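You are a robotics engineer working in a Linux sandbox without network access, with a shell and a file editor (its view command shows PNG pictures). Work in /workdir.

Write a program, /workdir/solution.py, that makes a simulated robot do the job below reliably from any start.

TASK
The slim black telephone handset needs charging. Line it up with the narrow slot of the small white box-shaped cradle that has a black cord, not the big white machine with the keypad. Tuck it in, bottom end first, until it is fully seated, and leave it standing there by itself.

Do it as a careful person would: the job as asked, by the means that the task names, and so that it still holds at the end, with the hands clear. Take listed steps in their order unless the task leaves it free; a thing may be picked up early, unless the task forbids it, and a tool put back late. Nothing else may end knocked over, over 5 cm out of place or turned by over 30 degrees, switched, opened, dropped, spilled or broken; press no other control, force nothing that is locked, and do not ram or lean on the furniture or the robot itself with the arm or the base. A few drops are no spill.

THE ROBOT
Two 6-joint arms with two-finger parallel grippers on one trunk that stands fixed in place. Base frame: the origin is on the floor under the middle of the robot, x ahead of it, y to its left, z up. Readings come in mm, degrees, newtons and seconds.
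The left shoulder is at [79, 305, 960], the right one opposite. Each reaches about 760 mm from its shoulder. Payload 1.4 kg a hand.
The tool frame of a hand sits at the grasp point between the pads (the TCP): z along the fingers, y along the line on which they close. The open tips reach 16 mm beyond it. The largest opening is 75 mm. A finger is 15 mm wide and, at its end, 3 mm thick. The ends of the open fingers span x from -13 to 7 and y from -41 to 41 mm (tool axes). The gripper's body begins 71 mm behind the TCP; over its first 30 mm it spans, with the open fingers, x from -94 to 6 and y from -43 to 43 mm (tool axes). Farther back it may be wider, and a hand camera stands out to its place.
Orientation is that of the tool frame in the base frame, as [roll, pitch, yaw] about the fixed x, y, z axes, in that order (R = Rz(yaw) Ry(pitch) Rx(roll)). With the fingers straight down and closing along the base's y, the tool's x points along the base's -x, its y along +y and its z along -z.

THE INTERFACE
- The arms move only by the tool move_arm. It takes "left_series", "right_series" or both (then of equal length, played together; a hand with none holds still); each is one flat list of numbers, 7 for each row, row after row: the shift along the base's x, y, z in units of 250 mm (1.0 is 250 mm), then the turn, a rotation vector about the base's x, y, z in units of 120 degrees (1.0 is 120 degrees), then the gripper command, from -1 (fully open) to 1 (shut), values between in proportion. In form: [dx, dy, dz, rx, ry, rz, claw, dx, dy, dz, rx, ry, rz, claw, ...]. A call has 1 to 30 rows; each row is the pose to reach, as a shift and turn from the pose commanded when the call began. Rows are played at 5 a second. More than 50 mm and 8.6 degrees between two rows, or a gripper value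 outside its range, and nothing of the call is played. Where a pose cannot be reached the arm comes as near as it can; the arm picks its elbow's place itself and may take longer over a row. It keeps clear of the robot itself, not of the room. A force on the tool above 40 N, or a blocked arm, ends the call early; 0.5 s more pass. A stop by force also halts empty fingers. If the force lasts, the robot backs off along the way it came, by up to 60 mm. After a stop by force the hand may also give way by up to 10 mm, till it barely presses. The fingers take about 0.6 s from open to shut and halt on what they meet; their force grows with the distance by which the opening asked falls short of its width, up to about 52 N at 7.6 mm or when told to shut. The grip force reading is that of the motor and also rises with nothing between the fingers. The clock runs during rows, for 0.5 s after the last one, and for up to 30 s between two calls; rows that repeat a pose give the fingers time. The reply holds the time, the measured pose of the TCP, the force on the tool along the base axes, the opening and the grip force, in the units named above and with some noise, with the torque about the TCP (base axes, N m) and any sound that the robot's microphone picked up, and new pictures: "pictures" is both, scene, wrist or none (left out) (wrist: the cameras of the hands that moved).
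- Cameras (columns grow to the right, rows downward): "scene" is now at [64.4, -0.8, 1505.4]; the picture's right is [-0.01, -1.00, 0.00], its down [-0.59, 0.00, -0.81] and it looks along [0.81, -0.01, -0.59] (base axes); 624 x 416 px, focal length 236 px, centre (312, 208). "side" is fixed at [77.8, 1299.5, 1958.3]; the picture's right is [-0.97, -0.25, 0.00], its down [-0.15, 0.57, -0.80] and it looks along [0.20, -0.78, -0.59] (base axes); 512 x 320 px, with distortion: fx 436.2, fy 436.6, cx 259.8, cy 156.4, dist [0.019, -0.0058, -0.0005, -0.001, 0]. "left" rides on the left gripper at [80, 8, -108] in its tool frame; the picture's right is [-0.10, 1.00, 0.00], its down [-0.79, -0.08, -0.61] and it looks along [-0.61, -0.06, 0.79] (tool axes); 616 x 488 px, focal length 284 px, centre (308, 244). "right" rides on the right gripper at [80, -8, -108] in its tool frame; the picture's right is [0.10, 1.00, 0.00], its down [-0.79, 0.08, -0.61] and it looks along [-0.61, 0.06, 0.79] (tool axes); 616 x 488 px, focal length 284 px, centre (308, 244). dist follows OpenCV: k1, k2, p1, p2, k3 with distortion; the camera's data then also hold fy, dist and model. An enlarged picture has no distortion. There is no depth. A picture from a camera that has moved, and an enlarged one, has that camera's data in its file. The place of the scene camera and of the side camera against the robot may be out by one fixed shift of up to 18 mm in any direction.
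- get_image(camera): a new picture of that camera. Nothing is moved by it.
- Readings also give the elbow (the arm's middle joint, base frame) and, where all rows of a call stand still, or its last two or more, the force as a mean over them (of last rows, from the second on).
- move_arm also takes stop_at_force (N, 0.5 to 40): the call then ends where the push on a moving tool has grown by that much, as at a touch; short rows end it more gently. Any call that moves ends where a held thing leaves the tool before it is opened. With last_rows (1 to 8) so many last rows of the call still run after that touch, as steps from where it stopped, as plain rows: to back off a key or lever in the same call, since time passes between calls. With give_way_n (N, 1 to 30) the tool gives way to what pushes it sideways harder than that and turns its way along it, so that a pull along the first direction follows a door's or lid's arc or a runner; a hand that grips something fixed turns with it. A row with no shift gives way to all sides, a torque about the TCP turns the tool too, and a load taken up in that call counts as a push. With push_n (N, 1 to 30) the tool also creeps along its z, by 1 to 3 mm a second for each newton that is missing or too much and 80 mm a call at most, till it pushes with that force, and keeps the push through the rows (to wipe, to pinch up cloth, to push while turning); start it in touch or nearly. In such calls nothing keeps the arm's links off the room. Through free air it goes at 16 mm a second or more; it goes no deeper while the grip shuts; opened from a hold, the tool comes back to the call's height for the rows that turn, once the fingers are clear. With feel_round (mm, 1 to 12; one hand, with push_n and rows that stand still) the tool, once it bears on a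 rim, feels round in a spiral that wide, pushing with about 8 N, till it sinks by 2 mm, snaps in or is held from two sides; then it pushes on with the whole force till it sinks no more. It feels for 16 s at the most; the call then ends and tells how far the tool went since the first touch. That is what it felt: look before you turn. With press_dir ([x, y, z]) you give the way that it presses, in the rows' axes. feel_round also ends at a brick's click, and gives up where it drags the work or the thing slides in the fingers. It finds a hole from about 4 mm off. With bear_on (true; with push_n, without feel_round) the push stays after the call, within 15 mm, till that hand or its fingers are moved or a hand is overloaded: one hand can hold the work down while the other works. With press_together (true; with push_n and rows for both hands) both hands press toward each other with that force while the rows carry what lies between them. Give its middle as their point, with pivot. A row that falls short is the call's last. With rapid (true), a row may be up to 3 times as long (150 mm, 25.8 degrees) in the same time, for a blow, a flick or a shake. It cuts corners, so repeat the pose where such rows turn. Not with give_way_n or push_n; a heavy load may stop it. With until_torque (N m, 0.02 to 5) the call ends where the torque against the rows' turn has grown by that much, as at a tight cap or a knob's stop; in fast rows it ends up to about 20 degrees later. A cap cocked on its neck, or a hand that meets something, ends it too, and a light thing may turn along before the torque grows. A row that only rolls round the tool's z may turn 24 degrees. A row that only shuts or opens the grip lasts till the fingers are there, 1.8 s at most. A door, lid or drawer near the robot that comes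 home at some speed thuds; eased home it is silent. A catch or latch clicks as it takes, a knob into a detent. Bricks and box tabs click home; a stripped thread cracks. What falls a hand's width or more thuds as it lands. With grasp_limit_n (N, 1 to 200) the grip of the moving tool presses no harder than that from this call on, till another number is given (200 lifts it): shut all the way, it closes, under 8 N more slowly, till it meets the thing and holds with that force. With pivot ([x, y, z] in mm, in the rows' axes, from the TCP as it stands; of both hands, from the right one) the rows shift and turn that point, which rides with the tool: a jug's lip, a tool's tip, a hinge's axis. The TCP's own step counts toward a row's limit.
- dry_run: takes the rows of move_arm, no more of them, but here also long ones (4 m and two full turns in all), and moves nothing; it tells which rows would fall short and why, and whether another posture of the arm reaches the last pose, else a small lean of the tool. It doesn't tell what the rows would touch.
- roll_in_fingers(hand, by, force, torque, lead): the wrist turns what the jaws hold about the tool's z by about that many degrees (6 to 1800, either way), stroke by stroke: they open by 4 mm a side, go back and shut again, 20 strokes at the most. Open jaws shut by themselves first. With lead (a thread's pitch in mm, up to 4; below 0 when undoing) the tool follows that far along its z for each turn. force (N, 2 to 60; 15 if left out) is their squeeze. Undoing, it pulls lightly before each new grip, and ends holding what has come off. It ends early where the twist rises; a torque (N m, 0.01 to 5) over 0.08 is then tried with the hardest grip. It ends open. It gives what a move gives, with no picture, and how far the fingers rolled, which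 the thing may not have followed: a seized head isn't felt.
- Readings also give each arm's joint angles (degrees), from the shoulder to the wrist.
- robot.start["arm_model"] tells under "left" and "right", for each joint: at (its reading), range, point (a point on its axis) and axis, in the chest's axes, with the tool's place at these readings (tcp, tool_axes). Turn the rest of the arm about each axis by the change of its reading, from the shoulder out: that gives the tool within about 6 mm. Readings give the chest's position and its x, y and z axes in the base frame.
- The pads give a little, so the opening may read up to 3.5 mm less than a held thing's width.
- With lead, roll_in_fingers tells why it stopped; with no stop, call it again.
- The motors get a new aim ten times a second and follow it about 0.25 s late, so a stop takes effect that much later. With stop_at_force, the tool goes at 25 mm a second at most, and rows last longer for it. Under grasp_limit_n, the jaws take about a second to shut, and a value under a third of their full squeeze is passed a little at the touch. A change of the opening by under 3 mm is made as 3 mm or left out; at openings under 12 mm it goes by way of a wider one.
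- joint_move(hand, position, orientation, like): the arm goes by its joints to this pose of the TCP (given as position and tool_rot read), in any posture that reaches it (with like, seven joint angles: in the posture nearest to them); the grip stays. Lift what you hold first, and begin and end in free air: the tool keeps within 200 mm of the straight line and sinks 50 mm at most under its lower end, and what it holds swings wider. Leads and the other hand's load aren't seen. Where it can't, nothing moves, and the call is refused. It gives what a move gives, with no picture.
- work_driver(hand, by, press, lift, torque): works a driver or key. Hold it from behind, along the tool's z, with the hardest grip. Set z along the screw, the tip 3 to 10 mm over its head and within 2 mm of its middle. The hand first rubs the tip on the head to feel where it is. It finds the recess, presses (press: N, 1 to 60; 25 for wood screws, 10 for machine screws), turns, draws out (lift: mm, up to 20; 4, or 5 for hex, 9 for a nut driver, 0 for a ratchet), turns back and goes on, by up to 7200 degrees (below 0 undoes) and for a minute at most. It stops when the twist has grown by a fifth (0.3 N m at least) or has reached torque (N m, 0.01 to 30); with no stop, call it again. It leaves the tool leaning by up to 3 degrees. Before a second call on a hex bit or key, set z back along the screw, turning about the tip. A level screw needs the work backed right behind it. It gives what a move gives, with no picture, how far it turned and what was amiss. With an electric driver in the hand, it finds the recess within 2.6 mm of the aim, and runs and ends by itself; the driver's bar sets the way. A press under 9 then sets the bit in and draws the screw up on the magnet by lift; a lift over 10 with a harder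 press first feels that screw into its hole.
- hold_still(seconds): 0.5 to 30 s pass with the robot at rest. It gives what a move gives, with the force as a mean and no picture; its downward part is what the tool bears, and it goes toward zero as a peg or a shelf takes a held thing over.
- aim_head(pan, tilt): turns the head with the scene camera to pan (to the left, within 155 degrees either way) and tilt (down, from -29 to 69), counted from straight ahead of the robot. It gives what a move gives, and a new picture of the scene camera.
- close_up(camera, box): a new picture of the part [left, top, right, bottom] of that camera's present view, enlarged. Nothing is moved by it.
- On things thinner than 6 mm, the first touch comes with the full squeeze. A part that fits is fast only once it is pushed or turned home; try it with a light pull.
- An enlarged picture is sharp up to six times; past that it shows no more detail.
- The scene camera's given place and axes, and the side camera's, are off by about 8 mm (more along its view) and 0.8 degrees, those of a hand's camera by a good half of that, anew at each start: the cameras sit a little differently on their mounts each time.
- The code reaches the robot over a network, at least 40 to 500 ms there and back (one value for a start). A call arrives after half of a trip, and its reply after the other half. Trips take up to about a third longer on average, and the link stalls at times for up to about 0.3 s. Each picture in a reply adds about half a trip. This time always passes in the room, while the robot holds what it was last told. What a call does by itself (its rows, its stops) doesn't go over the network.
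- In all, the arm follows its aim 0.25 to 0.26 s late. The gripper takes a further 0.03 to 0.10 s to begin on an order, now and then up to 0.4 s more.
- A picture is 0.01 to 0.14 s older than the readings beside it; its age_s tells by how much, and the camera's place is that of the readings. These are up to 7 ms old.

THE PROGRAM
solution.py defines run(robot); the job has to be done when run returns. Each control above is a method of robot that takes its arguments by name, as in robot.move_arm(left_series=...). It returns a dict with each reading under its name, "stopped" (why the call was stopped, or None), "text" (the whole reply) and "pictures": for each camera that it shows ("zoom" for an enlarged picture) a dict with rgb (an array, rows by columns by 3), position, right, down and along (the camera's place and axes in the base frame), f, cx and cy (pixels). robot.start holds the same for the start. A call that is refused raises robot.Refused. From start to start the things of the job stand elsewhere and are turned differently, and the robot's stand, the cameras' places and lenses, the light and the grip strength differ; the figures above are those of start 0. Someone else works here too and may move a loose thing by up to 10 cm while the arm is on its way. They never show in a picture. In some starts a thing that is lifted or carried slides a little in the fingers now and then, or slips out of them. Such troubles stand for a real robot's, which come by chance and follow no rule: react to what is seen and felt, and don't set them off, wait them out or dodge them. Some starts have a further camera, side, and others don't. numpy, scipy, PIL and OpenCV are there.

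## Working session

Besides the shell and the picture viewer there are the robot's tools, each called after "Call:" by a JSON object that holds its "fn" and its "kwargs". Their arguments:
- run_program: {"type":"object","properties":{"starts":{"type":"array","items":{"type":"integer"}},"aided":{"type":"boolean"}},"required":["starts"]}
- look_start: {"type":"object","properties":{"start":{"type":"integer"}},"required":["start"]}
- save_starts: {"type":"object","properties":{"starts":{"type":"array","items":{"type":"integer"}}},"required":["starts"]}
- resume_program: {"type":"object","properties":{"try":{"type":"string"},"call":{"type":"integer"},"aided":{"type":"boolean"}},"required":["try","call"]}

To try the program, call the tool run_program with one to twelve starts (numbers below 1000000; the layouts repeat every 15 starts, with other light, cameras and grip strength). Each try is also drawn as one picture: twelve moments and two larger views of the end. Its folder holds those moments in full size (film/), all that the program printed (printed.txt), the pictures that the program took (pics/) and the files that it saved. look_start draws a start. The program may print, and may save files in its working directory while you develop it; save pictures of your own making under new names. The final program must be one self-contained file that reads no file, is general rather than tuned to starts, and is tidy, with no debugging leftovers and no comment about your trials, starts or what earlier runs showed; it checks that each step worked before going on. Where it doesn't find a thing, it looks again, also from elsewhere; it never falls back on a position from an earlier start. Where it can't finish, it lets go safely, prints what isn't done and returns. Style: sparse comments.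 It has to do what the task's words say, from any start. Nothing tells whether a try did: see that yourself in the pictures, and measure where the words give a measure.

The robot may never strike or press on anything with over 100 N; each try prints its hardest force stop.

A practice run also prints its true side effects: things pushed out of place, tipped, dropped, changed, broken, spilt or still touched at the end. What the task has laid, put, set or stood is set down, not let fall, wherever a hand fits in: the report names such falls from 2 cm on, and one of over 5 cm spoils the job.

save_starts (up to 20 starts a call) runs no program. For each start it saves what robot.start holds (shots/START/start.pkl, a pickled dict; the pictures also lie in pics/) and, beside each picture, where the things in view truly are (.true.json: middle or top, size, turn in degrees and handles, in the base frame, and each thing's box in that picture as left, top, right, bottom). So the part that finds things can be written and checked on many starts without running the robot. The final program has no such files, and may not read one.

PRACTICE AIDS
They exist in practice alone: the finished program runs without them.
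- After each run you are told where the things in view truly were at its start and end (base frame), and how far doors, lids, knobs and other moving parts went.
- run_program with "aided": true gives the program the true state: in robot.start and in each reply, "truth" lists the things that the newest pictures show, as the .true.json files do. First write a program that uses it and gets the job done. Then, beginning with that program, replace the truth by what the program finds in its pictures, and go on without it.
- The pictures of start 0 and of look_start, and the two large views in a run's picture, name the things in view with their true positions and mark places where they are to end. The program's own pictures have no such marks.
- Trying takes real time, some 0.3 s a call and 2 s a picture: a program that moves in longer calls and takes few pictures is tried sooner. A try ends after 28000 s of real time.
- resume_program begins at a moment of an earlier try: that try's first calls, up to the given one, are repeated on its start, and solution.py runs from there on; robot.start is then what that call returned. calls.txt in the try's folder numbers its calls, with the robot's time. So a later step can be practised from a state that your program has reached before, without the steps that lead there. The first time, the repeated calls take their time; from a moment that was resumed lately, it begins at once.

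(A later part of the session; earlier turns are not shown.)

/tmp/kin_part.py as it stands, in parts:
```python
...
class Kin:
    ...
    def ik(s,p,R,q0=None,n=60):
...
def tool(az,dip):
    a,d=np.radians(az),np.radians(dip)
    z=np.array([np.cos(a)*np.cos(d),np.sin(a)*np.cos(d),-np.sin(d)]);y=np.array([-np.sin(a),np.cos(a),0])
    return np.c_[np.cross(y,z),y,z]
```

View /tmp/m.png

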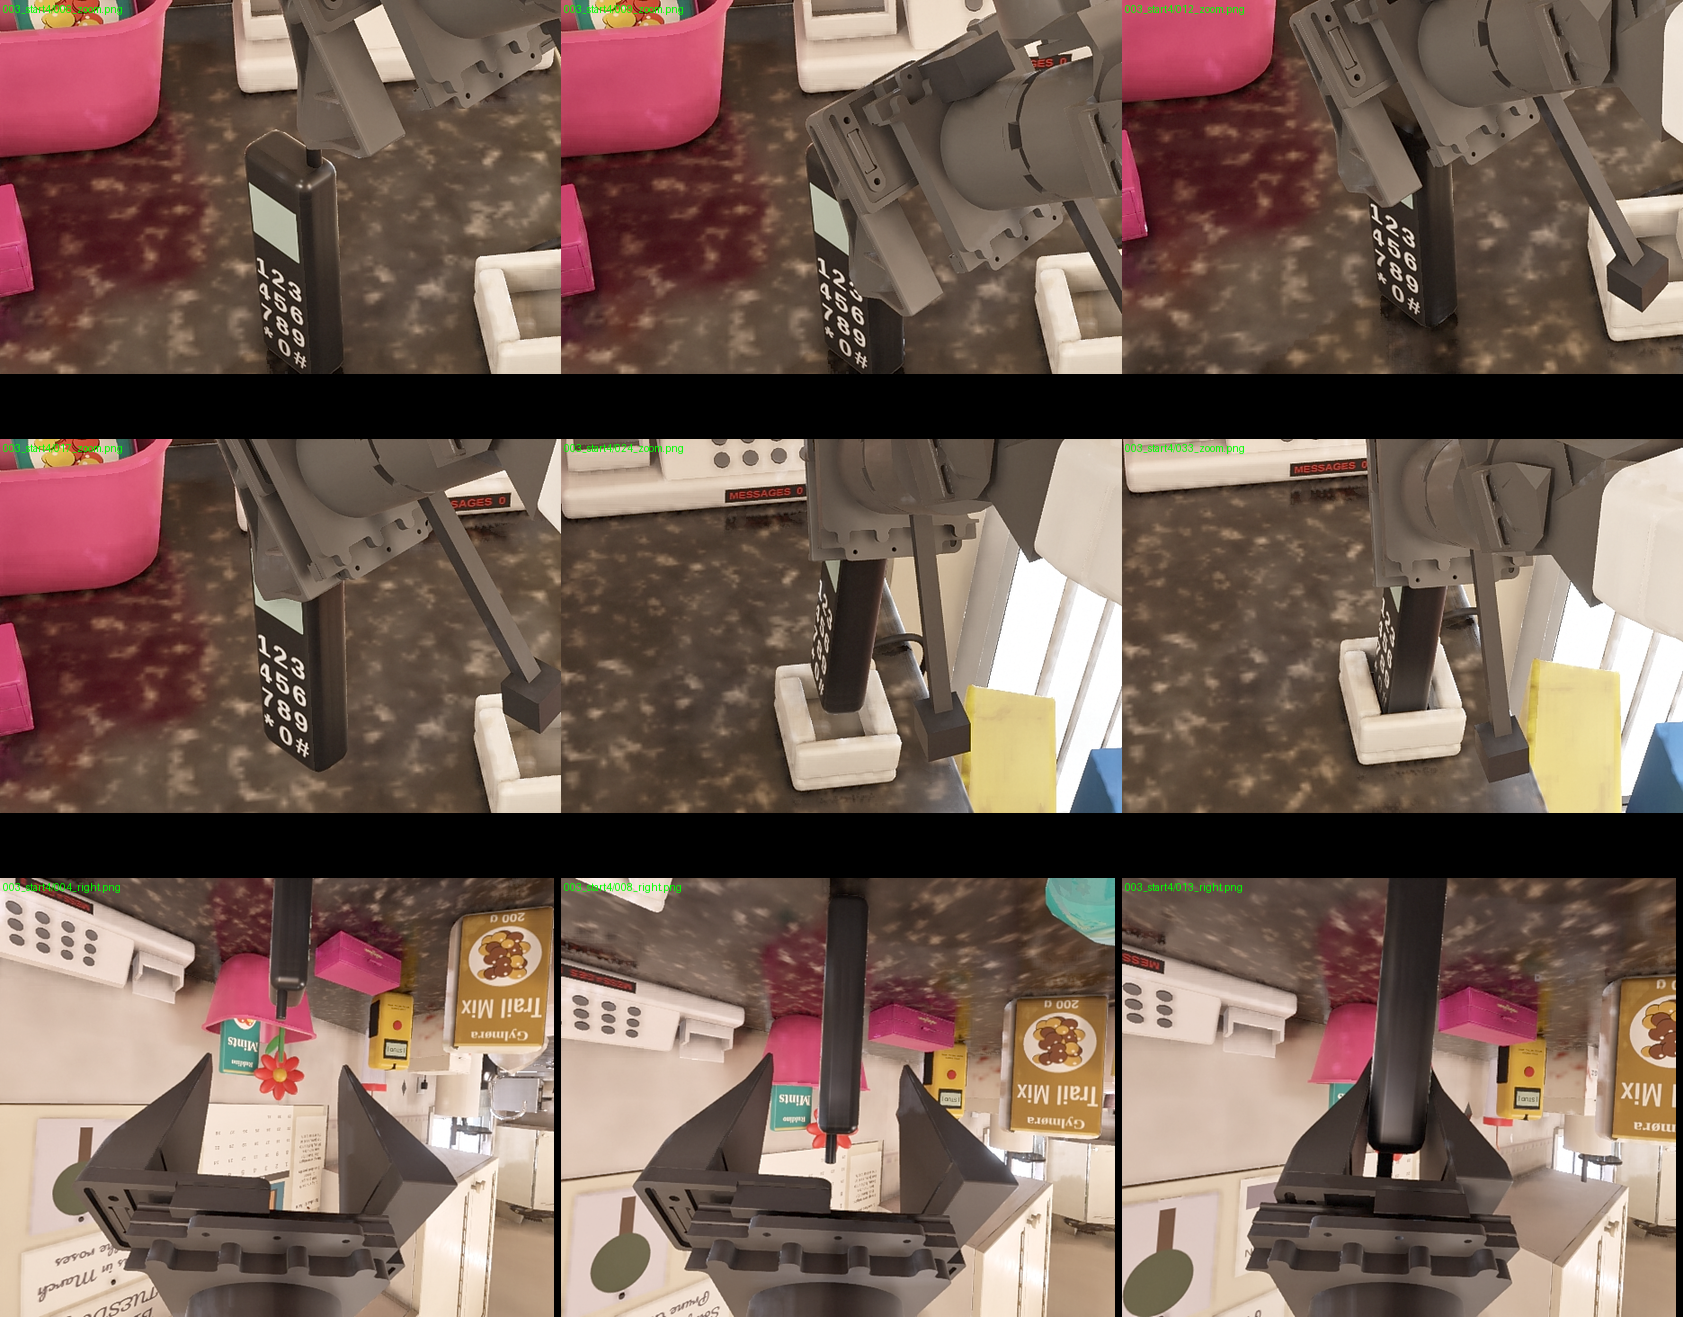

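```bash
cd /workdir; df -h . | tail -1; cat > devlog.py <<'E'

import pickle as _pk, traceback as _tb
class _Spy:
    def __init__(s,robot):
        s._r=robot; s.log=[]; s.Refused=robot.Refused; s.start=robot.start; s._note('start',{},robot.start)
    def _note(s,name,kw,r):
        e={k:v for k,v in r.items() if k!='pictures'}
        e['call']=name; e['kw']=kw
        e['pictures']={c:{k:v for k,v in p.items() if k!='rgb'} for c,p in r.get('pictures',{}).items()}
        s.log.append(e)
    def __getattr__(s,name):
        f=getattr(s._r,name)
        def g(**kw):
            r=f(**kw); s._note(name,kw,r); return r
        return g
_run=run
def run(robot):
    spy=_Spy(robot)
    try: _run(spy)
    finally: _pk.dump(spy.log,open('log.pkl','wb'))
E
cat > exp2.py <<'E'
def proj(c,p):
    d=np.array(p,float)-c['position']; z=d@c['along']
    return np.array([c['cx']+c['f']*(d@c['right'])/z, c['cy']+c['f']*(d@c['down'])/z])
class A:
    def __init__(s,robot,side,st): s.r=robot;s.side=side;s.st=st;s.grip=-1
    def pose(s):
        return np.array(s.st[s.side+'_position']),Rot.from_euler('xyz',s.st[s.side+'_tool_rot'],degrees=True).as_matrix()
    def go(s,p,R=None,step=30,grip=None,hold=0,**kw):
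        p0,R0=s.pose(); R=R0 if R is None else R
        if grip is not None: s.grip=grip
        d=np.array(p,float)-p0; w=np.degrees(Rot.from_matrix(R@R0.T).as_rotvec())
        n=int(min(30-hold,max(1,np.ceil(max(np.linalg.norm(d)/step,np.linalg.norm(w)/(step/6))))))
        rows=[]
        for k in list(range(1,n+1))+[n]*hold:
            t=k/n; rows+=list(t*d/250)+list(t*w/120)+[s.grip]
        s.st=s.r.move_arm(**{s.side+'_series':[float(x) for x in rows]},**kw)
        p1,R1=s.pose()
        print('go',np.round(p),'err',np.round(p1-p,1),np.round(np.degrees(Rot.from_matrix(R1@R.T).as_rotvec()),1),'F',s.st[s.side+'_contact_force'],'w',s.st[s.side+'_grip_width'],s.st[s.side+'_grasp_force'],s.st['stopped'],'t',s.st['clock'],ts(s.st))
        return s.st
def truth(r,n='telephone handset'):
    for t in r.get('truth',[]):
        if t['name']==n: return t
def ts(r):
    H=truth(r);C=truth(r,'phone cradle')
    return (f"H {H['centre']} {H['yaw']} {H['tilt']}" if H else '')+(f" C {C['centre']} {C['yaw']}" if C else '')
def run(robot):
    st=robot.start
    K={s:Kin(st['arm_model'][s]) for s in ('left','right')}
    r=robot.aim_head(pan=-3,tilt=44); cam=r['pictures']['scene']
    H=truth(r);C=truth(r,'phone cradle')
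    def zoom(p,mm=110):
        u,v=proj(cam,p); w=mm*cam['f']/np.linalg.norm(p-cam['position'])
        r=robot.close_up(camera='scene',box=[int(u-1.5*w),int(v-w),int(u+1.5*w),int(v+w)])
        print('   zoom',ts(r))
        return r
    zoom(np.array([560,-140,980.]),230); zoom(np.array([560,140,980.]),230)
    zoom(np.array(C['centre']),85); zoom(np.array(H['centre']),110)
    def plan(H,C,sides):
        best=None
        for side in sides:
            for az in (H['yaw'],H['yaw']+180):
                for dip in range(0,41,5):
                    m=1e9
                    for p,a in ((np.r_[H['centre'][:2],1050],az),(np.r_[H['centre'][:2],1115],az),(np.r_[C['centre'][:2],1115],C['yaw'])):
                        R=tool(a,dip)
                        q,e=K[side].ik(p,R,[20,30,90,0,90,0])
                        m=min(m,np.minimum(q-K[side].rng[:,0],K[side].rng[:,1]-q).min() if e<1 else -1)
                    if m>8 and (best is None or dip+min(m,25)>best[0]): best=(dip+min(m,25),side,(az+180)%360-180,dip,m)
        print(best); return best
    _,side,az,dip,_=plan(H,C,K)
    a=A(robot,side,st)
    p,R=a.pose()
    a.go([p[0],p[1],max(p[2],1000)])
    a.go([p[0]+20,p[1],1200],tool(0,35))
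    for k in range(3):
        h=np.r_[H['centre'][:2],1050.]
        R=tool(az,dip)
        back=np.array([np.cos(np.radians(az)),np.sin(np.radians(az)),0])
        a.go(h+[0,0,140]-70*back,R)
        a.go(h+[0,0,90]-70*back,R,pictures='wrist')
        H2=truth(zoom(h))
        if H2 is None or np.linalg.norm(np.array(H2['centre'])-H['centre'])<5: break
        H=H2
        b=plan(H,C,[side])
        if b is None: return
        _,side,az,dip,_=b
    r=a.go(h-55*back,R,pictures='wrist')
    H=truth(r) or H; h=np.r_[H['centre'][:2],1050.]
    a.go(h-55*back,R)
    a.go(h,R,step=15)
    a.go(h,R,pictures='wrist')
    p,R1=a.pose()
    a.go(p,R1,grip=1,hold=5,pictures='wrist')
    zoom(h-[0,0,60])
    a.go(h+[0,0,65],R,step=15,pictures='wrist')
    r=zoom(h-[0,0,20]); C=truth(r,'phone cradle') or C
    c=np.r_[C['centre'][:2],1110.]
    R=tool(C['yaw'],dip)
    a.go(c+[0,0,5],R,step=20)
    a.go(c+np.r_[np.random.uniform(-10,10,2),0],R,pictures='wrist')
    for i in range(2):
        r=zoom(c-[0,0,130],100); T=truth(r); C=truth(r,'phone cradle') or C
        p,_=a.pose()
        if T is None or T['tilt']>20 or a.st[side+'_grip_width']<10: print('LOST'); return
        a.go(np.r_[p[:2]+np.array(C['centre'][:2])-T['centre'][:2],1100],R)
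    zoom(c-[0,0,130],100)
    for i in range(3):
        p,_=a.pose()
        a.go(p-[0,0,15],R,step=5,hold=2)
    zoom(c-[0,0,140],100)
    p,R1=a.pose()
    a.go(p,R1,grip=-1,hold=5,pictures='wrist')
    back=R[:,2]*[1,1,0];back/=np.linalg.norm(back)
    a.go(p-70*back,R1,pictures='wrist')
    a.go(p-120*back+[0,0,120],R1)
    zoom(c-[0,0,110],110)
E
cat /tmp/kin_part.py exp2.py devlog.py > solution.py
```

```text
/dev/vda        252G  1.5G   80G   2% /
```

Call:
{"fn": "run_program", "kwargs": {"starts": [0,1,2,3,5,6], "aided": true}}

```text
start 0: the program ran to its end; ended at 42 s after 33 calls; force stops 0; side effects: none; picture: runs/004_start0/film.png
truly, at the start (base frame, mm): telephone handset middle [527.0, -73.0, 1005.0], turned -137.0 degrees; phone cradle slot top [600.0, -160.0, 926.0], turned 90.0 degrees; amber tumbler middle [435.0, 230.0, 965.0], turned -2.0 degrees; phone cradle middle [600.0, -160.0, 935.0], turned 0.0 degrees; tissue box middle [530.0, 450.0, 1005.0], turned -88.0 degrees; trail mix pouch middle [530.0, 260.0, 1000.0], turned -35.0 degrees; phone cradle cord middle [705.0, -234.0, 839.0]; phone cradle plug middle [700.0, -212.0, 800.0], turned 0.0 degrees; candy dish cover middle [440.0, 50.0, 945.0], turned -2.0 degrees; cork coaster middle [435.0, 730.0, 919.0], turned 9.0 degrees; dog treat bag middle [680.0, -340.0, 615.0], turned -20.0 degrees; end cupboard left door middle [409.0, 390.0, 493.0], turned to 0.0 degrees (shut 0.0, open 100.0); recipe box middle [560.0, 690.0, 943.0], turned -90.0 degrees; recipe box lid middle [559.0, 690.0, 984.0], turned to -0.0 degrees (shut 0.0, open 105.0); glasses case middle [700.0, 220.0, 926.0], turned -80.0 degrees; glasses case lid middle [700.0, 220.0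, 952.0], turned to -0.0 degrees (shut 0.0, open 105.0)
truly, at the end (base frame, mm): telephone handset middle [602.0, -163.0, 1017.0], turned -179.0 degrees; phone cradle slot top [600.0, -160.0, 926.0], turned 90.0 degrees; amber tumbler middle [435.0, 230.0, 965.0], turned -2.0 degrees; tissue box middle [530.0, 450.0, 1005.0], turned -88.0 degrees; phone cradle middle [600.0, -160.0, 935.0], turned 0.0 degrees; trail mix pouch middle [530.0, 260.0, 1000.0], turned -35.0 degrees; candy dish cover middle [440.0, 50.0, 945.0], turned -2.0 degrees; cork coaster middle [435.0, 730.0, 919.0], turned 9.0 degrees; end cupboard left door middle [409.0, 390.0, 493.0], turned to 0.0 degrees (shut 0.0, open 100.0); recipe box middle [560.0, 690.0, 943.0], turned -90.0 degrees; phone cradle cord middle [705.0, -234.0, 839.0]; recipe box lid middle [559.0, 690.0, 984.0], turned to -0.0 degrees (shut 0.0, open 105.0); glasses case middle [700.0, 220.0, 926.0], turned -80.0 degrees; glasses case lid middle [700.0, 220.0, 952.0], turned to -0.0 degrees (shut 0.0, open 105.0)
truly, parts that move: end cupboard left door turns from 0 (shut) to 100 (open) degrees: 0 at the start, 0 to 0 on the way, 0 at the end; recipe box lid turns from 0 (shut) to 105 (open) degrees: -0 at the start, -0 to -0 on the way, -0 at the end; glasses case lid turns from 0 (shut) to 105 (open) degrees: -0 at the start, -0 to -0 on the way, -0 at the end
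72. 1050.] err [ 0.2  0.1 -0.1] [-0.2 -0.  -0.1] F [-3.2, -2.3, 0.1] w 27.6 52.0 None t 20.4 H [530.0, -77.0, 1005.0] -137.0 1 C [600.0, -160.0, 935.0] 0.0
   zoom H [530.0, -77.0, 1005.0] -137.0 1 C [600.0, -160.0, 935.0] 0.0
go [ 527.  -73. 1115.] err [ -3.6  -1.9 -11. ] [-0.5  1.6 -0.1] F [-5.8, -2.1, -7.0] w 27.6 51.8 None t 22.7 H [525.0, -78.0, 1059.0] -136.0 1 C [600.0, -160.0, 935.0] 0.0
   zoom H [525.0, -78.0, 1059.0] -136.0 1 C [600.0, -160.0, 935.0] 0.0
go [ 600. -160. 1115.] err [0.3 4.  1.1] [-0.8  0.4  1. ] F [-9.5, -3.5, -7.5] w 27.6 52.0 None t 26.5 H [600.0, -158.0, 1072.0] -178.0 4 C [600.0, -160.0, 935.0] 0.0
go [ 596. -165. 1110.] err [  1.7  -0.6 -15.9] [-1.1  2.  -0.1] F [9.2, 3.5, 3.6] w 27.6 52.2 None t 27.5 H [596.0, -168.0, 1049.0] -179.0 4 C [600.0, -160.0, 935.0] 0.0
   zoom H [596.0, -168.0, 1049.0] -179.0 4 C [600.0, -160.0, 935.0] 0.0
go [ 601. -158. 1100.] err [ 1.3 -2.7  2.8] [ 0.3 -0.5 -0.4] F [8.4, 1.9, 3.1] w 27.6 51.8 None t 28.9 H [604.0, -165.0, 1057.0] -180.0 3 C [600.0, -160.0, 935.0] 0.0
   zoom H [604.0, -165.0, 1057.0] -180.0 3 C [600.0, -160.0, 935.0] 0.0
go [ 599. -155. 1100.] err [1.5 1.4 2.5] [ 0.2 -0.5 -0.1] F [5.9, 2.3, 1.1] w 27.6 52.4 None t 30.2 H [602.0, -158.0, 1057.0] -179.0 3 C [600.0, -160.0, 935.0] 0.0
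   zoom H [602.0, -158.0, 1057.0] -179.0 3 C [600.0, -160.0, 935.0] 0.0
go [ 600. -154. 1088.] err [-2.6 -0.4  0.7] [ 0.   0.4 -0.2] F [5.0, 1.4, 1.6] w 27.6 52.4 None t 32.3 H [599.0, -159.0, 1043.0] -179.0 3 C [600.0, -160.0, 935.0] 0.0
go [ 598. -154. 1073.] err [ 0.8  0.3 -2.2] [ 0.1 -0.  -0.1] F [6.0, 1.6, 1.1] w 27.6 52.0 None t 34.0 H [599.0, -159.0, 1026.0] -179.0 3 C [600.0, -160.0, 935.0] 0.0
go [ 598. -154. 1056.] err [-0.5 -0.4  7.3] [ 0.4 -1.  -0.2] F [5.8, 2.5, 2.9] w 27.6 51.8 None t 35.8 H [600.0, -159.0, 1018.0] -179.0 3 C [600.0, -160.0, 935.0] 0.0
   zoom H [600.0, -159.0, 1018.0] -179.0 3 C [600.0, -160.0, 935.0] 0.0
go [ 598. -154. 1063.] err [ 1.1 -0.2  1.7] [ 0.1 -0.5  0.1] F [3.6, 0.2, 1.5] w 75.0 0.0 None t 38.5 H [602.0, -163.0, 1017.0] -179.0 0 C [600.0, -160.0, 935.0] 0.0
go [ 528. -154. 1063.] err [ 2.7 -0.2  4. ] [-0.4 -0.6  0.5] F [6.1, 1.6, 2.5] w 75.0 0.0 None t 40.0 H [602.0, -163.0, 1017.0] -179.0 0 C [600.0, -160.0, 935.0] 0.0
go [ 478. -154. 1183.] err [-2.  -0.6  5.7] [ 0.7 -1.2 -0.1] F [-3.9, -3.2, -7.0] w 75.0 0.0 None t 41.9 H [602.0, -163.0, 1017.0] -179.0 0 C [600.0, -160.0, 935.0] 0.0
   zoom H [602.0, -163.0, 1017.0] -179.0 0 C [600.0, -160.0, 935.0] 0.0

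start 1: the program ran to its end; ended at 46 s after 33 calls; force stops 0; side effects: none; picture: runs/004_start1/film.png
truly, at the start (base frame, mm): telephone handset middle [582.0, -81.0, 1005.0], turned -49.0 degrees; phone cradle slot top [559.0, -149.0, 926.0], turned 45.0 degrees; phone cradle cord middle [581.0, -275.0, 839.0]; phone cradle plug middle [593.0, -256.0, 800.0], turned -45.0 degrees; phone cradle middle [559.0, -149.0, 935.0], turned -45.0 degrees; candy dish cover middle [594.0, 113.0, 945.0], turned -47.0 degrees; dog treat bag middle [488.0, -332.0, 615.0], turned -65.0 degrees; amber tumbler middle [718.0, 244.0, 965.0], turned -47.0 degrees; blind vane middle [549.0, -599.0, 982.0], turned to 0.0 degrees (shut -15.0, open 60.0); blind vane middle [515.0, -633.0, 982.0], turned to 0.0 degrees (shut -15.0, open 60.0); blind vane middle [482.0, -667.0, 982.0], turned to 0.0 degrees (shut -15.0, open 60.0); blind vane middle [448.0, -701.0, 982.0], turned to 0.0 degrees (shut -15.0, open 60.0); answering machine middle [817.0, -336.0, 957.0], turned -135.0 degrees; trail mix pouch middle [806.0, 198.0, 1000.0], turned -80.0 degrees; blind vane middle [414.0, -735.0, 982.0], turned to 0.0 degrees (shut -15.0, open 60.0)
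truly, at the end (base frame, mm): telephone handset middle [559.0, -153.0, 1017.0], turned -45.0 degrees; phone cradle slot top [559.0, -149.0, 926.0], turned 45.0 degrees; phone cradle cord middle [581.0, -275.0, 839.0]; phone cradle plug middle [593.0, -256.0, 800.0], turned -45.0 degrees; phone cradle middle [559.0, -149.0, 935.0], turned -45.0 degrees; dog treat bag middle [488.0, -332.0, 615.0], turned -65.0 degrees; candy dish cover middle [594.0, 113.0, 945.0], turned -47.0 degrees; blind vane middle [549.0, -599.0, 982.0], turned to 0.0 degrees (shut -15.0, open 60.0); blind vane middle [515.0, -633.0, 982.0], turned to 0.0 degrees (shut -15.0, open 60.0); blind vane middle [482.0, -667.0, 982.0], turned to 0.0 degrees (shut -15.0, open 60.0); blind vane middle [448.0, -701.0, 982.0], turned to 0.0 degrees (shut -15.0, open 60.0); answering machine middle [817.0, -336.0, 957.0], turned -135.0 degrees; blind vane middle [414.0, -735.0, 982.0], turned to 0.0 degrees (shut -15.0, open 60.0)
truly, parts that move: blind vane turns from -15 (shut) to 60 (open) degrees: 0 at the start, 0 to 0 on the way, 0 at the end; blind vane turns from -15 (shut) to 60 (open) degrees: 0 at the start, 0 to 0 on the way, 0 at the end; blind vane turns from -15 (shut) to 60 (open) degrees: 0 at the start, 0 to 0 on the way, 0 at the end; blind vane turns from -15 (shut) to 60 (open) degrees: 0 at the start, 0 to 0 on the way, 0 at the end; blind vane turns from -15 (shut) to 60 (open) degrees: 0 at the start, 0 to 0 on the way, 0 at the end; glasses case lid turns from 0 (shut) to 105 (open) degrees: -0 at the start, -0 to -0 on the way, -0 at the end
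1 -0.2  0.5] [-0.1  0.  -0.1] F [-0.6, 0.2, 0.3] w 27.9 53.4 None t 23.6 H [582.0, -82.0, 1005.0] -49.0 0 C [559.0, -149.0, 935.0] -45.0
   zoom H [582.0, -82.0, 1005.0] -49.0 0 C [559.0, -149.0, 935.0] -45.0
go [ 582.  -81. 1115.] err [ -2.3   1.6 -14.8] [1.1 2.  0.2] F [-7.2, 6.0, -4.6] w 27.9 54.1 None t 26.2 H [577.0, -79.0, 1054.0] -49.0 3 C [559.0, -149.0, 935.0] -45.0
   zoom H [577.0, -79.0, 1054.0] -49.0 3 C [559.0, -149.0, 935.0] -45.0
go [ 559. -149. 1115.] err [ 0.6 -0.6 -0.9] [ 0.7 -0.2 -0.5] F [-6.5, 7.2, -4.1] w 27.9 53.8 None t 28.7 H [557.0, -149.0, 1067.0] -45.0 1 C [559.0, -149.0, 935.0] -45.0
go [ 555. -153. 1110.] err [  3.5  -0.9 -15.5] [0.8 1.3 0.2] F [9.3, -7.8, 2.3] w 27.9 53.9 None t 29.8 H [555.0, -154.0, 1046.0] -45.0 2 C [559.0, -149.0, 935.0] -45.0
   zoom H [555.0, -154.0, 1046.0] -45.0 2 C [559.0, -149.0, 935.0] -45.0
go [ 562. -149. 1100.] err [-2.2 -3.1 -5.2] [0.6 0.5 0.2] F [7.8, -6.8, 2.8] w 27.7 53.9 None t 31.5 H [556.0, -154.0, 1046.0] -45.0 1 C [559.0, -149.0, 935.0] -45.0
   zoom H [556.0, -154.0, 1046.0] -45.0 1 C [559.0, -149.0, 935.0] -45.0
go [ 563. -148. 1100.] err [-0.4 -2.8 -1. ] [-0.1 -0.1 -0.3] F [9.9, -10.6, 1.7] w 27.7 54.5 None t 33.1 H [558.0, -153.0, 1050.0] -45.0 0 C [559.0, -149.0, 935.0] -45.0
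   zoom H [558.0, -153.0, 1050.0] -45.0 0 C [559.0, -149.0, 935.0] -45.0
go [ 563. -150. 1084.] err [-0.7  1.3  1.1] [-0.1  0.1 -0.1] F [6.6, -6.2, 1.4] w 27.7 54.3 None t 35.5 H [557.0, -152.0, 1037.0] -45.0 0 C [559.0, -149.0, 935.0] -45.0
go [ 562. -149. 1070.] err [-0.3  0.4  1.1] [-0.1 -0.   0. ] F [5.0, -5.1, 1.3] w 27.7 54.2 None t 37.3 H [557.0, -151.0, 1023.0] -45.0 0 C [559.0, -149.0, 935.0] -45.0
go [ 562. -149. 1056.] err [-0.2  0.3  9.4] [-0.9 -0.9 -0. ] F [5.5, -4.6, 0.5] w 27.7 54.2 None t 39.2 H [558.0, -152.0, 1017.0] -45.0 1 C [559.0, -149.0, 935.0] -45.0
   zoom H [558.0, -152.0, 1017.0] -45.0 1 C [559.0, -149.0, 935.0] -45.0
go [ 561. -148. 1066.] err [0.8 0.2 0.7] [-0.  -0.3  0.3] F [0.9, -1.0, -2.3] w 75.0 0.1 None t 42.1 H [559.0, -153.0, 1017.0] -45.0 0 C [559.0, -149.0, 935.0] -45.0
go [ 512.  -99. 1066.] err [ 1.3 -2.  12.1] [-1.1 -1.3 -0. ] F [7.0, -6.6, 1.5] w 75.0 0.1 None t 43.8 H [559.0, -153.0, 1017.0] -45.0 0 C [559.0, -149.0, 935.0] -45.0
go [ 477.  -63. 1186.] err [ 0.5 -0.2 -2.4] [-0.2 -0.3 -0.1] F [-3.4, 1.3, -5.1] w 75.0 0.1 None t 45.6 H [559.0, -153.0, 1017.0] -45.0 0 C [559.0, -149.0, 935.0] -45.0
   zoom H [559.0, -153.0, 1017.0] -45.0 0 C [559.0, -149.0, 935.0] -45.0

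start 2: the program ran to its end; ended at 40 s after 33 calls; force stops 0; side effects: none; picture: runs/004_start2/film.png
truly, at the start (base frame, mm): telephone handset middle [621.0, 118.0, 1005.0], turned -22.0 degrees; phone cradle slot top [550.0, -60.0, 926.0], turned 90.0 degrees; amber tumbler middle [385.0, 330.0, 965.0], turned -2.0 degrees; trail mix pouch middle [480.0, 360.0, 1000.0], turned -35.0 degrees; tissue box middle [480.0, 550.0, 1005.0], turned -88.0 degrees; phone cradle middle [550.0, -60.0, 935.0], turned 0.0 degrees; phone cradle cord middle [655.0, -134.0, 839.0]; phone cradle plug middle [650.0, -112.0, 800.0], turned 0.0 degrees; candy dish cover middle [390.0, 150.0, 945.0], turned -2.0 degrees; dog treat bag middle [630.0, -240.0, 615.0], turned -20.0 degrees; cork coaster middle [385.0, 830.0, 919.0], turned 9.0 degrees; recipe box lid middle [509.0, 790.0, 984.0], turned to -0.0 degrees (shut 0.0, open 105.0); glasses case lid middle [650.0, 320.0, 952.0], turned to -0.0 degrees (shut 0.0, open 105.0); recipe box middle [510.0, 790.0, 943.0], turned -90.0 degrees; glasses case middle [650.0, 320.0, 926.0], turned -80.0 degrees
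truly, at the end (base frame, mm): telephone handset middle [554.0, -57.0, 1017.0], turned 0.0 degrees; phone cradle slot top [550.0, -60.0, 926.0], turned 90.0 degrees; phone cradle middle [550.0, -60.0, 935.0], turned 0.0 degrees; phone cradle cord middle [655.0, -134.0, 839.0]; phone cradle plug middle [650.0, -112.0, 800.0], turned 0.0 degrees; candy dish cover middle [390.0, 150.0, 945.0], turned -2.0 degrees; dog treat bag middle [630.0, -240.0, 615.0], turned -20.0 degrees
truly, parts that move: recipe box lid turns from 0 (shut) to 105 (open) degrees: -0 at the start, -0 to -0 on the way, -0 at the end; glasses case lid turns from 0 (shut) to 105 (open) degrees: -0 at the start, -0 to -0 on the way, -0 at the end; blind vane turns from -15 (shut) to 60 (open) degrees: 0 at the start, 0 to 0 on the way, 0 at the end
1.0, 118.0, 1005.0] -22.0 0 C [550.0, -60.0, 935.0] 0.0
go [ 621.  117. 1049.] err [ 0.1 -1.   0.6] [-0.2 -0.  -0.1] F [-5.4, 1.9, -0.7] w 27.5 50.0 None t 19.9 H [623.0, 123.0, 1005.0] -22.0 1 C [550.0, -60.0, 935.0] 0.0
   zoom H [623.0, 123.0, 1005.0] -22.0 1 C [550.0, -60.0, 935.0] 0.0
go [ 621.  118. 1115.] err [ -3.5   0.9 -12.5] [0.6 2.3 0.2] F [-9.6, 2.6, -5.1] w 27.5 50.5 None t 22.0 H [618.0, 125.0, 1058.0] -22.0 3 C [550.0, -60.0, 935.0] 0.0
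   zoom H [618.0, 125.0, 1058.0] -22.0 3 C [550.0, -60.0, 935.0] 0.0
go [ 550.  -60. 1115.] err [ 3.  -1.3 -1.5] [ 1.7 -0.1 -0.6] F [-8.4, 10.1, -7.3] w 27.5 49.4 None t 25.1 H [557.0, -52.0, 1070.0] -1.0 6 C [550.0, -60.0, 935.0] 0.0
go [ 541.  -65. 1110.] err [  1.9  -1.4 -14.6] [1.4 1.2 0.1] F [11.0, -11.9, 4.3] w 27.5 50.6 None t 26.1 H [547.0, -56.0, 1050.0] 0.0 6 C [550.0, -60.0, 935.0] 0.0
   zoom H [547.0, -56.0, 1051.0] 0.0 6 C [550.0, -60.0, 935.0] 0.0
go [ 546.  -70. 1100.] err [-0.8  1.7  6.6] [-0.4 -0.4  0.3] F [-1.4, 2.4, -2.9] w 27.5 49.7 None t 27.3 H [550.0, -60.0, 1062.0] 0.0 4 C [550.0, -60.0, 935.0] 0.0
   zoom H [550.0, -60.0, 1062.0] 0.0 4 C [550.0, -60.0, 935.0] 0.0
go [ 546.  -69. 1100.] err [ 0.5 -1.6 -0.9] [-0.2 -0.1  0.1] F [-1.0, 1.8, -2.7] w 27.5 49.7 None t 28.6 H [551.0, -61.0, 1054.0] 0.0 4 C [550.0, -60.0, 935.0] 0.0
   zoom H [551.0, -61.0, 1054.0] 0.0 4 C [550.0, -60.0, 935.0] 0.0
go [ 546.  -70. 1084.] err [ 0.8 -0.1 -1.3] [-0.1 -0.1  0.1] F [5.4, -6.3, 0.2] w 27.5 50.1 None t 30.6 H [552.0, -62.0, 1038.0] -1.0 4 C [550.0, -60.0, 935.0] 0.0
go [ 547.  -70. 1068.] err [-0.4 -0.8  1. ] [ 0.   0.1 -0. ] F [4.3, -6.0, 1.2] w 27.5 49.8 None t 32.3 H [551.0, -62.0, 1024.0] -1.0 4 C [550.0, -60.0, 935.0] 0.0
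go [ 546.  -71. 1054.] err [-0.3  0.3  9.1] [-0.8 -0.8 -0.2] F [5.4, -7.1, 3.1] w 27.5 49.9 None t 34.0 H [551.0, -62.0, 1018.0] -1.0 4 C [550.0, -60.0, 935.0] 0.0
   zoom H [551.0, -62.0, 1018.0] -1.0 4 C [550.0, -60.0, 935.0] 0.0
go [ 546.  -71. 1063.] err [ 0.7 -0.3  0.5] [-0.3 -0.4  0.1] F [4.3, -3.5, 1.2] w 74.9 0.1 None t 36.5 H [554.0, -57.0, 1017.0] 0.0 0 C [550.0, -60.0, 935.0] 0.0
go [ 476.  -71. 1063.] err [ 1.3 -0.6  4. ] [-0.3 -0.3  0.2] F [3.2, -2.9, 0.3] w 74.9 0.1 None t 37.9 H [554.0, -57.0, 1017.0] 0.0 0 C [550.0, -60.0, 935.0] 0.0
go [ 426.  -71. 1183.] err [-1.9  2.8  9.8] [-1.1 -0.9 -0.3] F [-2.9, 7.4, -6.7] w 74.9 0.0 None t 39.7 H [554.0, -57.0, 1017.0] 0.0 0 C [550.0, -60.0, 935.0] 0.0
   zoom H [554.0, -57.0, 1017.0] 0.0 0 C [550.0, -60.0, 935.0] 0.0

start 3: the program ran to its end; ended at 46 s after 33 calls; force stops 0; side effects: none; picture: runs/004_start3/film.png
truly, at the start (base frame, mm): telephone handset middle [635.0, -12.0, 1005.0], turned -104.0 degrees; phone cradle slot top [550.0, -210.0, 926.0], turned 90.0 degrees; tissue box middle [480.0, 400.0, 1005.0], turned -88.0 degrees; phone cradle middle [550.0, -210.0, 935.0], turned 0.0 degrees; cork coaster middle [385.0, 680.0, 919.0], turned 9.0 degrees; phone cradle cord middle [655.0, -284.0, 839.0]; phone cradle plug middle [650.0, -262.0, 800.0], turned 0.0 degrees; recipe box lid middle [509.0, 640.0, 984.0], turned to -0.0 degrees (shut 0.0, open 105.0); amber tumbler middle [385.0, 180.0, 965.0], turned -2.0 degrees; recipe box middle [510.0, 640.0, 943.0], turned -90.0 degrees; trail mix pouch middle [480.0, 210.0, 1000.0], turned -35.0 degrees; dog treat bag middle [630.0, -390.0, 615.0], turned -20.0 degrees; candy dish cover middle [390.0, 0.0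, 945.0], turned -2.0 degrees; card index box lid middle [660.0, 600.0, 1062.0], turned to -0.0 degrees (shut 0.0, open 105.0)
truly, at the end (base frame, mm): telephone handset middle [547.0, -210.0, 1017.0], turned -179.0 degrees; phone cradle slot top [550.0, -210.0, 926.0], turned 90.0 degrees; tissue box middle [480.0, 400.0, 1005.0], turned -88.0 degrees; phone cradle middle [550.0, -210.0, 935.0], turned 0.0 degrees; cork coaster middle [385.0, 680.0, 919.0], turned 9.0 degrees; candy dish cover middle [390.0, 0.0, 945.0], turned -2.0 degrees; recipe box lid middle [509.0, 640.0, 984.0], turned to -0.0 degrees (shut 0.0, open 105.0); amber tumbler middle [385.0, 180.0, 965.0], turned -2.0 degrees; recipe box middle [510.0, 640.0, 943.0], turned -90.0 degrees; trail mix pouch middle [480.0, 210.0, 1000.0], turned -35.0 degrees; phone cradle cord middle [655.0, -284.0, 839.0]; card index box lid middle [660.0, 600.0, 1062.0], turned to -0.0 degrees (shut 0.0, open 105.0)
truly, parts that move: recipe box lid turns from 0 (shut) to 105 (open) degrees: -0 at the start, -0 to -0 on the way, -0 at the end; card index box lid turns from 0 (shut) to 105 (open) degrees: -0 at the start, -0 to -0 on the way, -0 at the end; glasses case lid turns from 0 (shut) to 105 (open) degrees: -0 at the start, -0 to -0 on the way, -0 at the end
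  -13. 1051.] err [ 1.1  0.8 -1. ] [ 0.   0.2 -0. ] F [1.8, 0.0, 1.0] w 27.6 52.6 None t 22.1 H [638.0, -13.0, 1006.0] -104.0 2 C [550.0, -210.0, 935.0] 0.0
   zoom H [638.0, -13.0, 1006.0] -104.0 2 C [550.0, -210.0, 935.0] 0.0
go [ 635.  -12. 1115.] err [-0.1 -0.2 -9.9] [-0.5  2.  -0.2] F [-10.6, -3.8, -3.7] w 27.6 52.2 None t 24.5 H [633.0, -13.0, 1059.0] -104.0 5 C [550.0, -210.0, 935.0] 0.0
   zoom H [633.0, -13.0, 1059.0] -104.0 5 C [550.0, -210.0, 935.0] 0.0
go [ 550. -210. 1115.] err [  0.7   1.5 -13.2] [-2.1  2.5  0.8] F [4.8, 0.3, 0.2] w 27.6 52.2 None t 30.3 H [556.0, -211.0, 1049.0] -178.0 3 C [550.0, -210.0, 935.0] 0.0
go [ 552. -213. 1110.] err [-1.8  4.3 -1.4] [-0.1  0.4  0. ] F [3.7, -0.4, 1.5] w 27.6 51.9 None t 31.3 H [558.0, -209.0, 1056.0] -179.0 2 C [550.0, -210.0, 935.0] 0.0
   zoom H [558.0, -209.0, 1056.0] -179.0 2 C [550.0, -210.0, 935.0] 0.0
go [ 542. -210. 1100.] err [ 1.  -0.8 -0.4] [-0.   0.1  0.1] F [6.7, 0.9, 1.1] w 27.6 51.7 None t 32.7 H [551.0, -211.0, 1047.0] -179.0 1 C [550.0, -210.0, 935.0] 0.0
   zoom H [551.0, -211.0, 1047.0] -179.0 1 C [550.0, -210.0, 935.0] 0.0
go [ 542. -210. 1100.] err [ 0.5 -1.5  0.5] [ 0. -0. -0.] F [3.8, 2.1, -0.3] w 27.6 52.1 None t 34.0 H [550.0, -211.0, 1048.0] -179.0 1 C [550.0, -210.0, 935.0] 0.0
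   zoom H [550.0, -211.0, 1048.0] -179.0 1 C [550.0, -210.0, 935.0] 0.0
go [ 543. -212. 1086.] err [-2.5 -0.4  5.3] [ 0.2 -0.6 -0.1] F [2.3, 0.1, 0.0] w 27.6 52.4 None t 36.1 H [549.0, -212.0, 1039.0] -179.0 1 C [550.0, -210.0, 935.0] 0.0
go [ 540. -212. 1076.] err [-0.7 -0.8  3.9] [ 0.2 -0.7 -0.2] F [-0.2, -0.4, 1.6] w 27.6 51.7 None t 37.9 H [548.0, -212.0, 1028.0] -179.0 1 C [550.0, -210.0, 935.0] 0.0
go [ 540. -213. 1065.] err [-0.5 -0.4  4.2] [ 0.2 -0.8 -0.2] F [0.1, -0.1, 1.5] w 27.6 52.3 None t 39.6 H [547.0, -213.0, 1017.0] -179.0 1 C [550.0, -210.0, 935.0] 0.0
   zoom H [547.0, -213.0, 1017.0] -179.0 1 C [550.0, -210.0, 935.0] 0.0
go [ 539. -213. 1069.] err [0.7 0.4 3.3] [ 0.2 -0.7 -0. ] F [-0.3, -0.4, 0.2] w 75.2 0.0 None t 42.1 H [547.0, -210.0, 1017.0] -179.0 0 C [550.0, -210.0, 935.0] 0.0
go [ 469. -213. 1069.] err [4.4 1.  5.8] [ 0.4 -1.4  0.1] F [5.4, 0.3, 0.9] w 75.2 0.1 None t 43.6 H [547.0, -210.0, 1017.0] -179.0 0 C [550.0, -210.0, 935.0] 0.0
go [ 419. -213. 1189.] err [-1.9 -1.  -8.8] [-0.4  0.8  0.4] F [-1.5, -2.4, -5.1] w 75.2 0.0 None t 45.5 H [547.0, -210.0, 1017.0] -179.0 0 C [550.0, -210.0, 935.0] 0.0
   zoom H [547.0, -210.0, 1017.0] -179.0 0 C [550.0, -210.0, 935.0] 0.0

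start 5: the program ran to its end; ended at 48 s after 33 calls; force stops 0; side effects: none; picture: runs/004_start5/film.png
truly, at the start (base frame, mm): telephone handset middle [698.0, -158.0, 1005.0], turned 179.0 degrees; phone cradle slot top [600.0, -210.0, 926.0], turned 90.0 degrees; amber tumbler middle [435.0, 180.0, 965.0], turned -2.0 degrees; tissue box middle [530.0, 400.0, 1005.0], turned -88.0 degrees; trail mix pouch middle [530.0, 210.0, 1000.0], turned -35.0 degrees; phone cradle middle [600.0, -210.0, 935.0], turned 0.0 degrees; candy dish cover middle [440.0, 0.0, 945.0], turned -2.0 degrees; phone cradle cord middle [705.0, -284.0, 839.0]; phone cradle plug middle [700.0, -262.0, 800.0], turned 0.0 degrees; end cupboard left door middle [409.0, 340.0, 493.0], turned to 0.0 degrees (shut 0.0, open 100.0); glasses case middle [700.0, 170.0, 926.0], turned -80.0 degrees; glasses case lid middle [700.0, 170.0, 952.0], turned to -0.0 degrees (shut 0.0, open 105.0); recipe box middle [560.0, 640.0, 943.0], turned -90.0 degrees; recipe box lid middle [559.0, 640.0, 984.0], turned to -0.0 degrees (shut 0.0, open 105.0)
truly, at the end (base frame, mm): telephone handset middle [603.0, -212.0, 1017.0], turned -178.0 degrees; phone cradle slot top [600.0, -210.0, 926.0], turned 90.0 degrees; amber tumbler middle [435.0, 180.0, 965.0], turned -2.0 degrees; phone cradle middle [600.0, -210.0, 935.0], turned 0.0 degrees; tissue box middle [530.0, 400.0, 1005.0], turned -88.0 degrees; trail mix pouch middle [530.0, 210.0, 1000.0], turned -35.0 degrees; candy dish cover middle [440.0, 0.0, 945.0], turned -2.0 degrees; phone cradle cord middle [705.0, -284.0, 839.0]; cork coaster middle [435.0, 680.0, 919.0], turned 9.0 degrees; end cupboard left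 door middle [409.0, 340.0, 493.0], turned to 0.0 degrees (shut 0.0, open 100.0); glasses case middle [700.0, 170.0, 926.0], turned -80.0 degrees; glasses case lid middle [700.0, 170.0, 952.0], turned to -0.0 degrees (shut 0.0, open 105.0); phone cradle plug middle [700.0, -262.0, 800.0], turned 0.0 degrees; recipe box middle [560.0, 640.0, 943.0], turned -90.0 degrees; recipe box lid middle [559.0, 640.0, 984.0], turned to -0.0 degrees (shut 0.0, open 105.0)
truly, parts that move: end cupboard left door turns from 0 (shut) to 100 (open) degrees: 0 at the start, 0 to 0 on the way, 0 at the end; glasses case lid turns from 0 (shut) to 105 (open) degrees: -0 at the start, -0 to -0 on the way, -0 at the end; recipe box lid turns from 0 (shut) to 105 (open) degrees: -0 at the start, -0 to -0 on the way, -0 at the end
52.] err [ 0.5  0.5 -1.3] [0.2 0.4 0.2] F [0.3, 0.5, 1.9] w 27.6 54.9 None t 23.8 H [698.0, -161.0, 1006.0] -178.0 4 C [600.0, -210.0, 935.0] 0.0
   zoom H [698.0, -161.0, 1006.0] -178.0 4 C [600.0, -210.0, 935.0] 0.0
go [ 698. -158. 1115.] err [ -2.8  -2.1 -11.5] [-0.5  1.5  0.2] F [-14.0, -4.0, -7.1] w 27.6 54.9 None t 26.5 H [687.0, -166.0, 1033.0] -178.0 7 C [600.0, -210.0, 935.0] 0.0
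   zoom H [688.0, -166.0, 1045.0] -178.0 5 C [600.0, -210.0, 935.0] 0.0
go [ 600. -210. 1115.] err [  2.5  -0.1 -11.3] [-0.3  1.9 -0.5] F [7.5, 3.1, 0.1] w 27.6 54.5 None t 29.5 H [612.0, -210.0, 1095.0] -178.0 4 C [600.0, -210.0, 935.0] 0.0
go [ 592. -207. 1110.] err [ 0.2 -2.  -7.1] [-0.2  1.1  0. ] F [8.1, 1.7, 2.5] w 27.6 54.8 None t 30.6 H [591.0, -214.0, 1057.0] -178.0 3 C [600.0, -210.0, 935.0] 0.0
   zoom H [591.0, -214.0, 1057.0] -178.0 3 C [600.0, -210.0, 935.0] 0.0
go [ 601. -205. 1100.] err [-3.3 -0.5 11.5] [ 0.4 -1.5  0.2] F [-1.7, -0.8, -0.6] w 27.6 54.6 None t 32.5 H [599.0, -210.0, 1066.0] -177.0 3 C [600.0, -210.0, 935.0] 0.0
   zoom H [599.0, -210.0, 1066.0] -177.0 3 C [600.0, -210.0, 935.0] 0.0
go [ 598. -205. 1100.] err [0.7 0.9 6.5] [ 0.2 -1.1  0.3] F [-0.9, -1.0, 0.9] w 27.6 54.7 None t 34.2 H [600.0, -210.0, 1061.0] -177.0 3 C [600.0, -210.0, 935.0] 0.0
   zoom H [600.0, -210.0, 1061.0] -177.0 3 C [600.0, -210.0, 935.0] 0.0
go [ 599. -204. 1092.] err [-0.5 -0.1 -2.4] [-0.3  0.3 -0.1] F [-1.7, -0.7, -1.4] w 27.6 55.3 None t 36.8 H [598.0, -209.0, 1044.0] -178.0 3 C [600.0, -210.0, 935.0] 0.0
go [ 599. -204. 1074.] err [-0.5  0.4  0.4] [-0.2  0.5  0.1] F [0.3, 0.8, 1.6] w 27.6 55.2 None t 38.8 H [598.0, -209.0, 1030.0] -178.0 3 C [600.0, -210.0, 935.0] 0.0
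go [ 598. -204. 1060.] err [2.1 1.  3.8] [ 0.4 -1.1 -0.1] F [1.8, 0.2, 2.3] w 27.6 54.9 None t 40.7 H [601.0, -208.0, 1018.0] -178.0 3 C [600.0, -210.0, 935.0] 0.0
   zoom H [601.0, -208.0, 1018.0] -178.0 3 C [600.0, -210.0, 935.0] 0.0
go [ 600. -203. 1063.] err [ 1.3 -0.2  2. ] [ 0.  -0.6 -0.2] F [0.4, -0.8, 0.9] w 75.0 0.0 None t 43.8 H [603.0, -212.0, 1017.0] -178.0 0 C [600.0, -210.0, 935.0] 0.0
go [ 530. -203. 1063.] err [ 1.4 -1.6 -5. ] [-0.3  0.4  0.2] F [6.8, 0.8, 2.4] w 75.0 0.1 None t 45.5 H [603.0, -212.0, 1017.0] -178.0 0 C [600.0, -210.0, 935.0] 0.0
go [ 480. -203. 1183.] err [ 2.3  1.2 -0.7] [-0.1 -0.2 -0.1] F [-1.4, -1.6, -4.2] w 75.0 0.2 None t 47.6 H [603.0, -212.0, 1017.0] -178.0 0 C [600.0, -210.0, 935.0] 0.0
   zoom H [603.0, -212.0, 1017.0] -178.0 0 C [600.0, -210.0, 935.0] 0.0

start 6: the program ran to its end; ended at 39 s after 33 calls; force stops 0; side effects: none; picture: runs/004_start6/film.png
truly, at the start (base frame, mm): telephone handset middle [547.0, -15.0, 1005.0], turned 40.0 degrees; phone cradle slot top [550.0, -160.0, 926.0], turned 90.0 degrees; phone cradle middle [550.0, -160.0, 935.0], turned 0.0 degrees; tissue box middle [480.0, 450.0, 1005.0], turned -88.0 degrees; phone cradle cord middle [655.0, -234.0, 839.0]; phone cradle plug middle [650.0, -212.0, 800.0], turned 0.0 degrees; amber tumbler middle [385.0, 230.0, 965.0], turned -2.0 degrees; trail mix pouch middle [480.0, 260.0, 1000.0], turned -35.0 degrees; cork coaster middle [385.0, 730.0, 919.0], turned 9.0 degrees; candy dish cover middle [390.0, 50.0, 945.0], turned -2.0 degrees; dog treat bag middle [630.0, -340.0, 615.0], turned -20.0 degrees; recipe box lid middle [509.0, 690.0, 984.0], turned to -0.0 degrees (shut 0.0, open 105.0); recipe box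 middle [510.0, 690.0, 943.0], turned -90.0 degrees
truly, at the end (base frame, mm): telephone handset middle [553.0, -162.0, 1017.0], turned 1.0 degrees; phone cradle slot top [550.0, -160.0, 926.0], turned 90.0 degrees; tissue box middle [480.0, 450.0, 1005.0], turned -88.0 degrees; phone cradle middle [550.0, -160.0, 935.0], turned 0.0 degrees; amber tumbler middle [385.0, 230.0, 965.0], turned -2.0 degrees; trail mix pouch middle [480.0, 260.0, 1000.0], turned -35.0 degrees; candy dish cover middle [390.0, 50.0, 945.0], turned -2.0 degrees; cork coaster middle [385.0, 730.0, 919.0], turned 9.0 degrees; recipe box lid middle [509.0, 690.0, 984.0], turned to -0.0 degrees (shut 0.0, open 105.0); recipe box middle [510.0, 690.0, 943.0], turned -90.0 degrees; phone cradle cord middle [655.0, -234.0, 839.0]
truly, parts that move: recipe box lid turns from 0 (shut) to 105 (open) degrees: -0 at the start, -0 to -0 on the way, -0 at the end; glasses case lid turns from 0 (shut) to 105 (open) degrees: -0 at the start, -0 to -0 on the way, -0 at the end
5.0] 40.0 0 C [550.0, -160.0, 935.0] 0.0
go [ 547.  -14. 1050.] err [0.2 0.3 0.4] [-0.   0.2  0.2] F [-1.6, -2.0, -0.1] w 27.6 51.8 None t 19.2 H [552.0, -21.0, 1005.0] 41.0 1 C [550.0, -160.0, 935.0] 0.0
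   zoom H [552.0, -21.0, 1005.0] 41.0 1 C [550.0, -160.0, 935.0] 0.0
go [ 547.  -15. 1115.] err [ -2.4  -1.8 -10.3] [-0.9  1.7 -0.1] F [-11.1, -5.4, -9.2] w 27.6 52.2 None t 21.3 H [548.0, -23.0, 1060.0] 41.0 2 C [550.0, -160.0, 935.0] 0.0
   zoom H [548.0, -23.0, 1060.0] 41.0 2 C [550.0, -160.0, 935.0] 0.0
go [ 550. -160. 1115.] err [  1.8   4.9 -10. ] [-1.4  0.9  0.4] F [5.9, 2.5, 1.7] w 27.6 51.8 None t 24.7 H [555.0, -159.0, 1060.0] 2.0 4 C [550.0, -160.0, 935.0] 0.0
go [ 541. -152. 1110.] err [-0.9 -3.6  0.1] [ 0.2  0.5 -0.4] F [6.9, 3.0, 4.7] w 27.6 51.8 None t 25.6 H [544.0, -161.0, 1065.0] 1.0 3 C [550.0, -160.0, 935.0] 0.0
   zoom H [544.0, -161.0, 1065.0] 1.0 3 C [550.0, -160.0, 935.0] 0.0
go [ 546. -154. 1100.] err [-0.5 -0.1  3.2] [ 0.4 -0.5 -0.4] F [8.3, 3.1, 3.4] w 27.6 51.8 None t 26.8 H [550.0, -159.0, 1058.0] 1.0 2 C [550.0, -160.0, 935.0] 0.0
   zoom H [550.0, -159.0, 1058.0] 1.0 3 C [550.0, -160.0, 935.0] 0.0
go [ 546. -155. 1100.] err [-0.1  0.8  0.3] [ 0.  -0.1  0.2] F [3.5, 1.6, 1.6] w 27.6 51.7 None t 27.9 H [549.0, -159.0, 1056.0] 2.0 3 C [550.0, -160.0, 935.0] 0.0
   zoom H [549.0, -159.0, 1056.0] 2.0 3 C [550.0, -160.0, 935.0] 0.0
go [ 546. -155. 1085.] err [-0.1 -0.3 -3.9] [-0.2  0.5  0.3] F [5.0, 2.4, 1.2] w 27.6 51.8 None t 29.8 H [549.0, -159.0, 1037.0] 2.0 3 C [550.0, -160.0, 935.0] 0.0
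go [ 546. -155. 1066.] err [ 0.4  0.6 -0.3] [-0.3  0.3  0.1] F [4.5, 2.7, -0.8] w 27.6 51.7 None t 31.5 H [550.0, -159.0, 1021.0] 2.0 3 C [550.0, -160.0, 935.0] 0.0
go [ 546. -154. 1051.] err [-0.1 -0.1 11.5] [ 0.3 -1.6 -0. ] F [4.4, 2.4, 3.3] w 27.6 51.8 None t 33.2 H [551.0, -159.0, 1018.0] 2.0 3 C [550.0, -160.0, 935.0] 0.0
   zoom H [551.0, -159.0, 1018.0] 2.0 3 C [550.0, -160.0, 935.0] 0.0
go [ 546. -154. 1063.] err [ 1.3  0.5 -0.2] [ 0.1 -0.4 -0.1] F [5.1, 2.2, 1.1] w 74.8 0.0 None t 35.5 H [553.0, -163.0, 1017.0] 1.0 0 C [550.0, -160.0, 935.0] 0.0
go [ 476. -154. 1063.] err [2.6 0.5 3.7] [ 0.5 -0.8 -0. ] F [5.8, 1.5, 2.5] w 74.8 0.1 None t 36.9 H [553.0, -162.0, 1017.0] 1.0 0 C [550.0, -160.0, 935.0] 0.0
go [ 426. -154. 1183.] err [-1.2 -2.3  1.3] [ 0.2 -0.4  0.1] F [-4.8, -4.0, -7.1] w 74.8 0.1 None t 38.7 H [553.0, -162.0, 1017.0] 1.0 0 C [550.0, -160.0, 935.0] 0.0
   zoom H [553.0, -162.0, 1017.0] 1.0 0 C [550.0, -160.0, 935.0] 0.0
```

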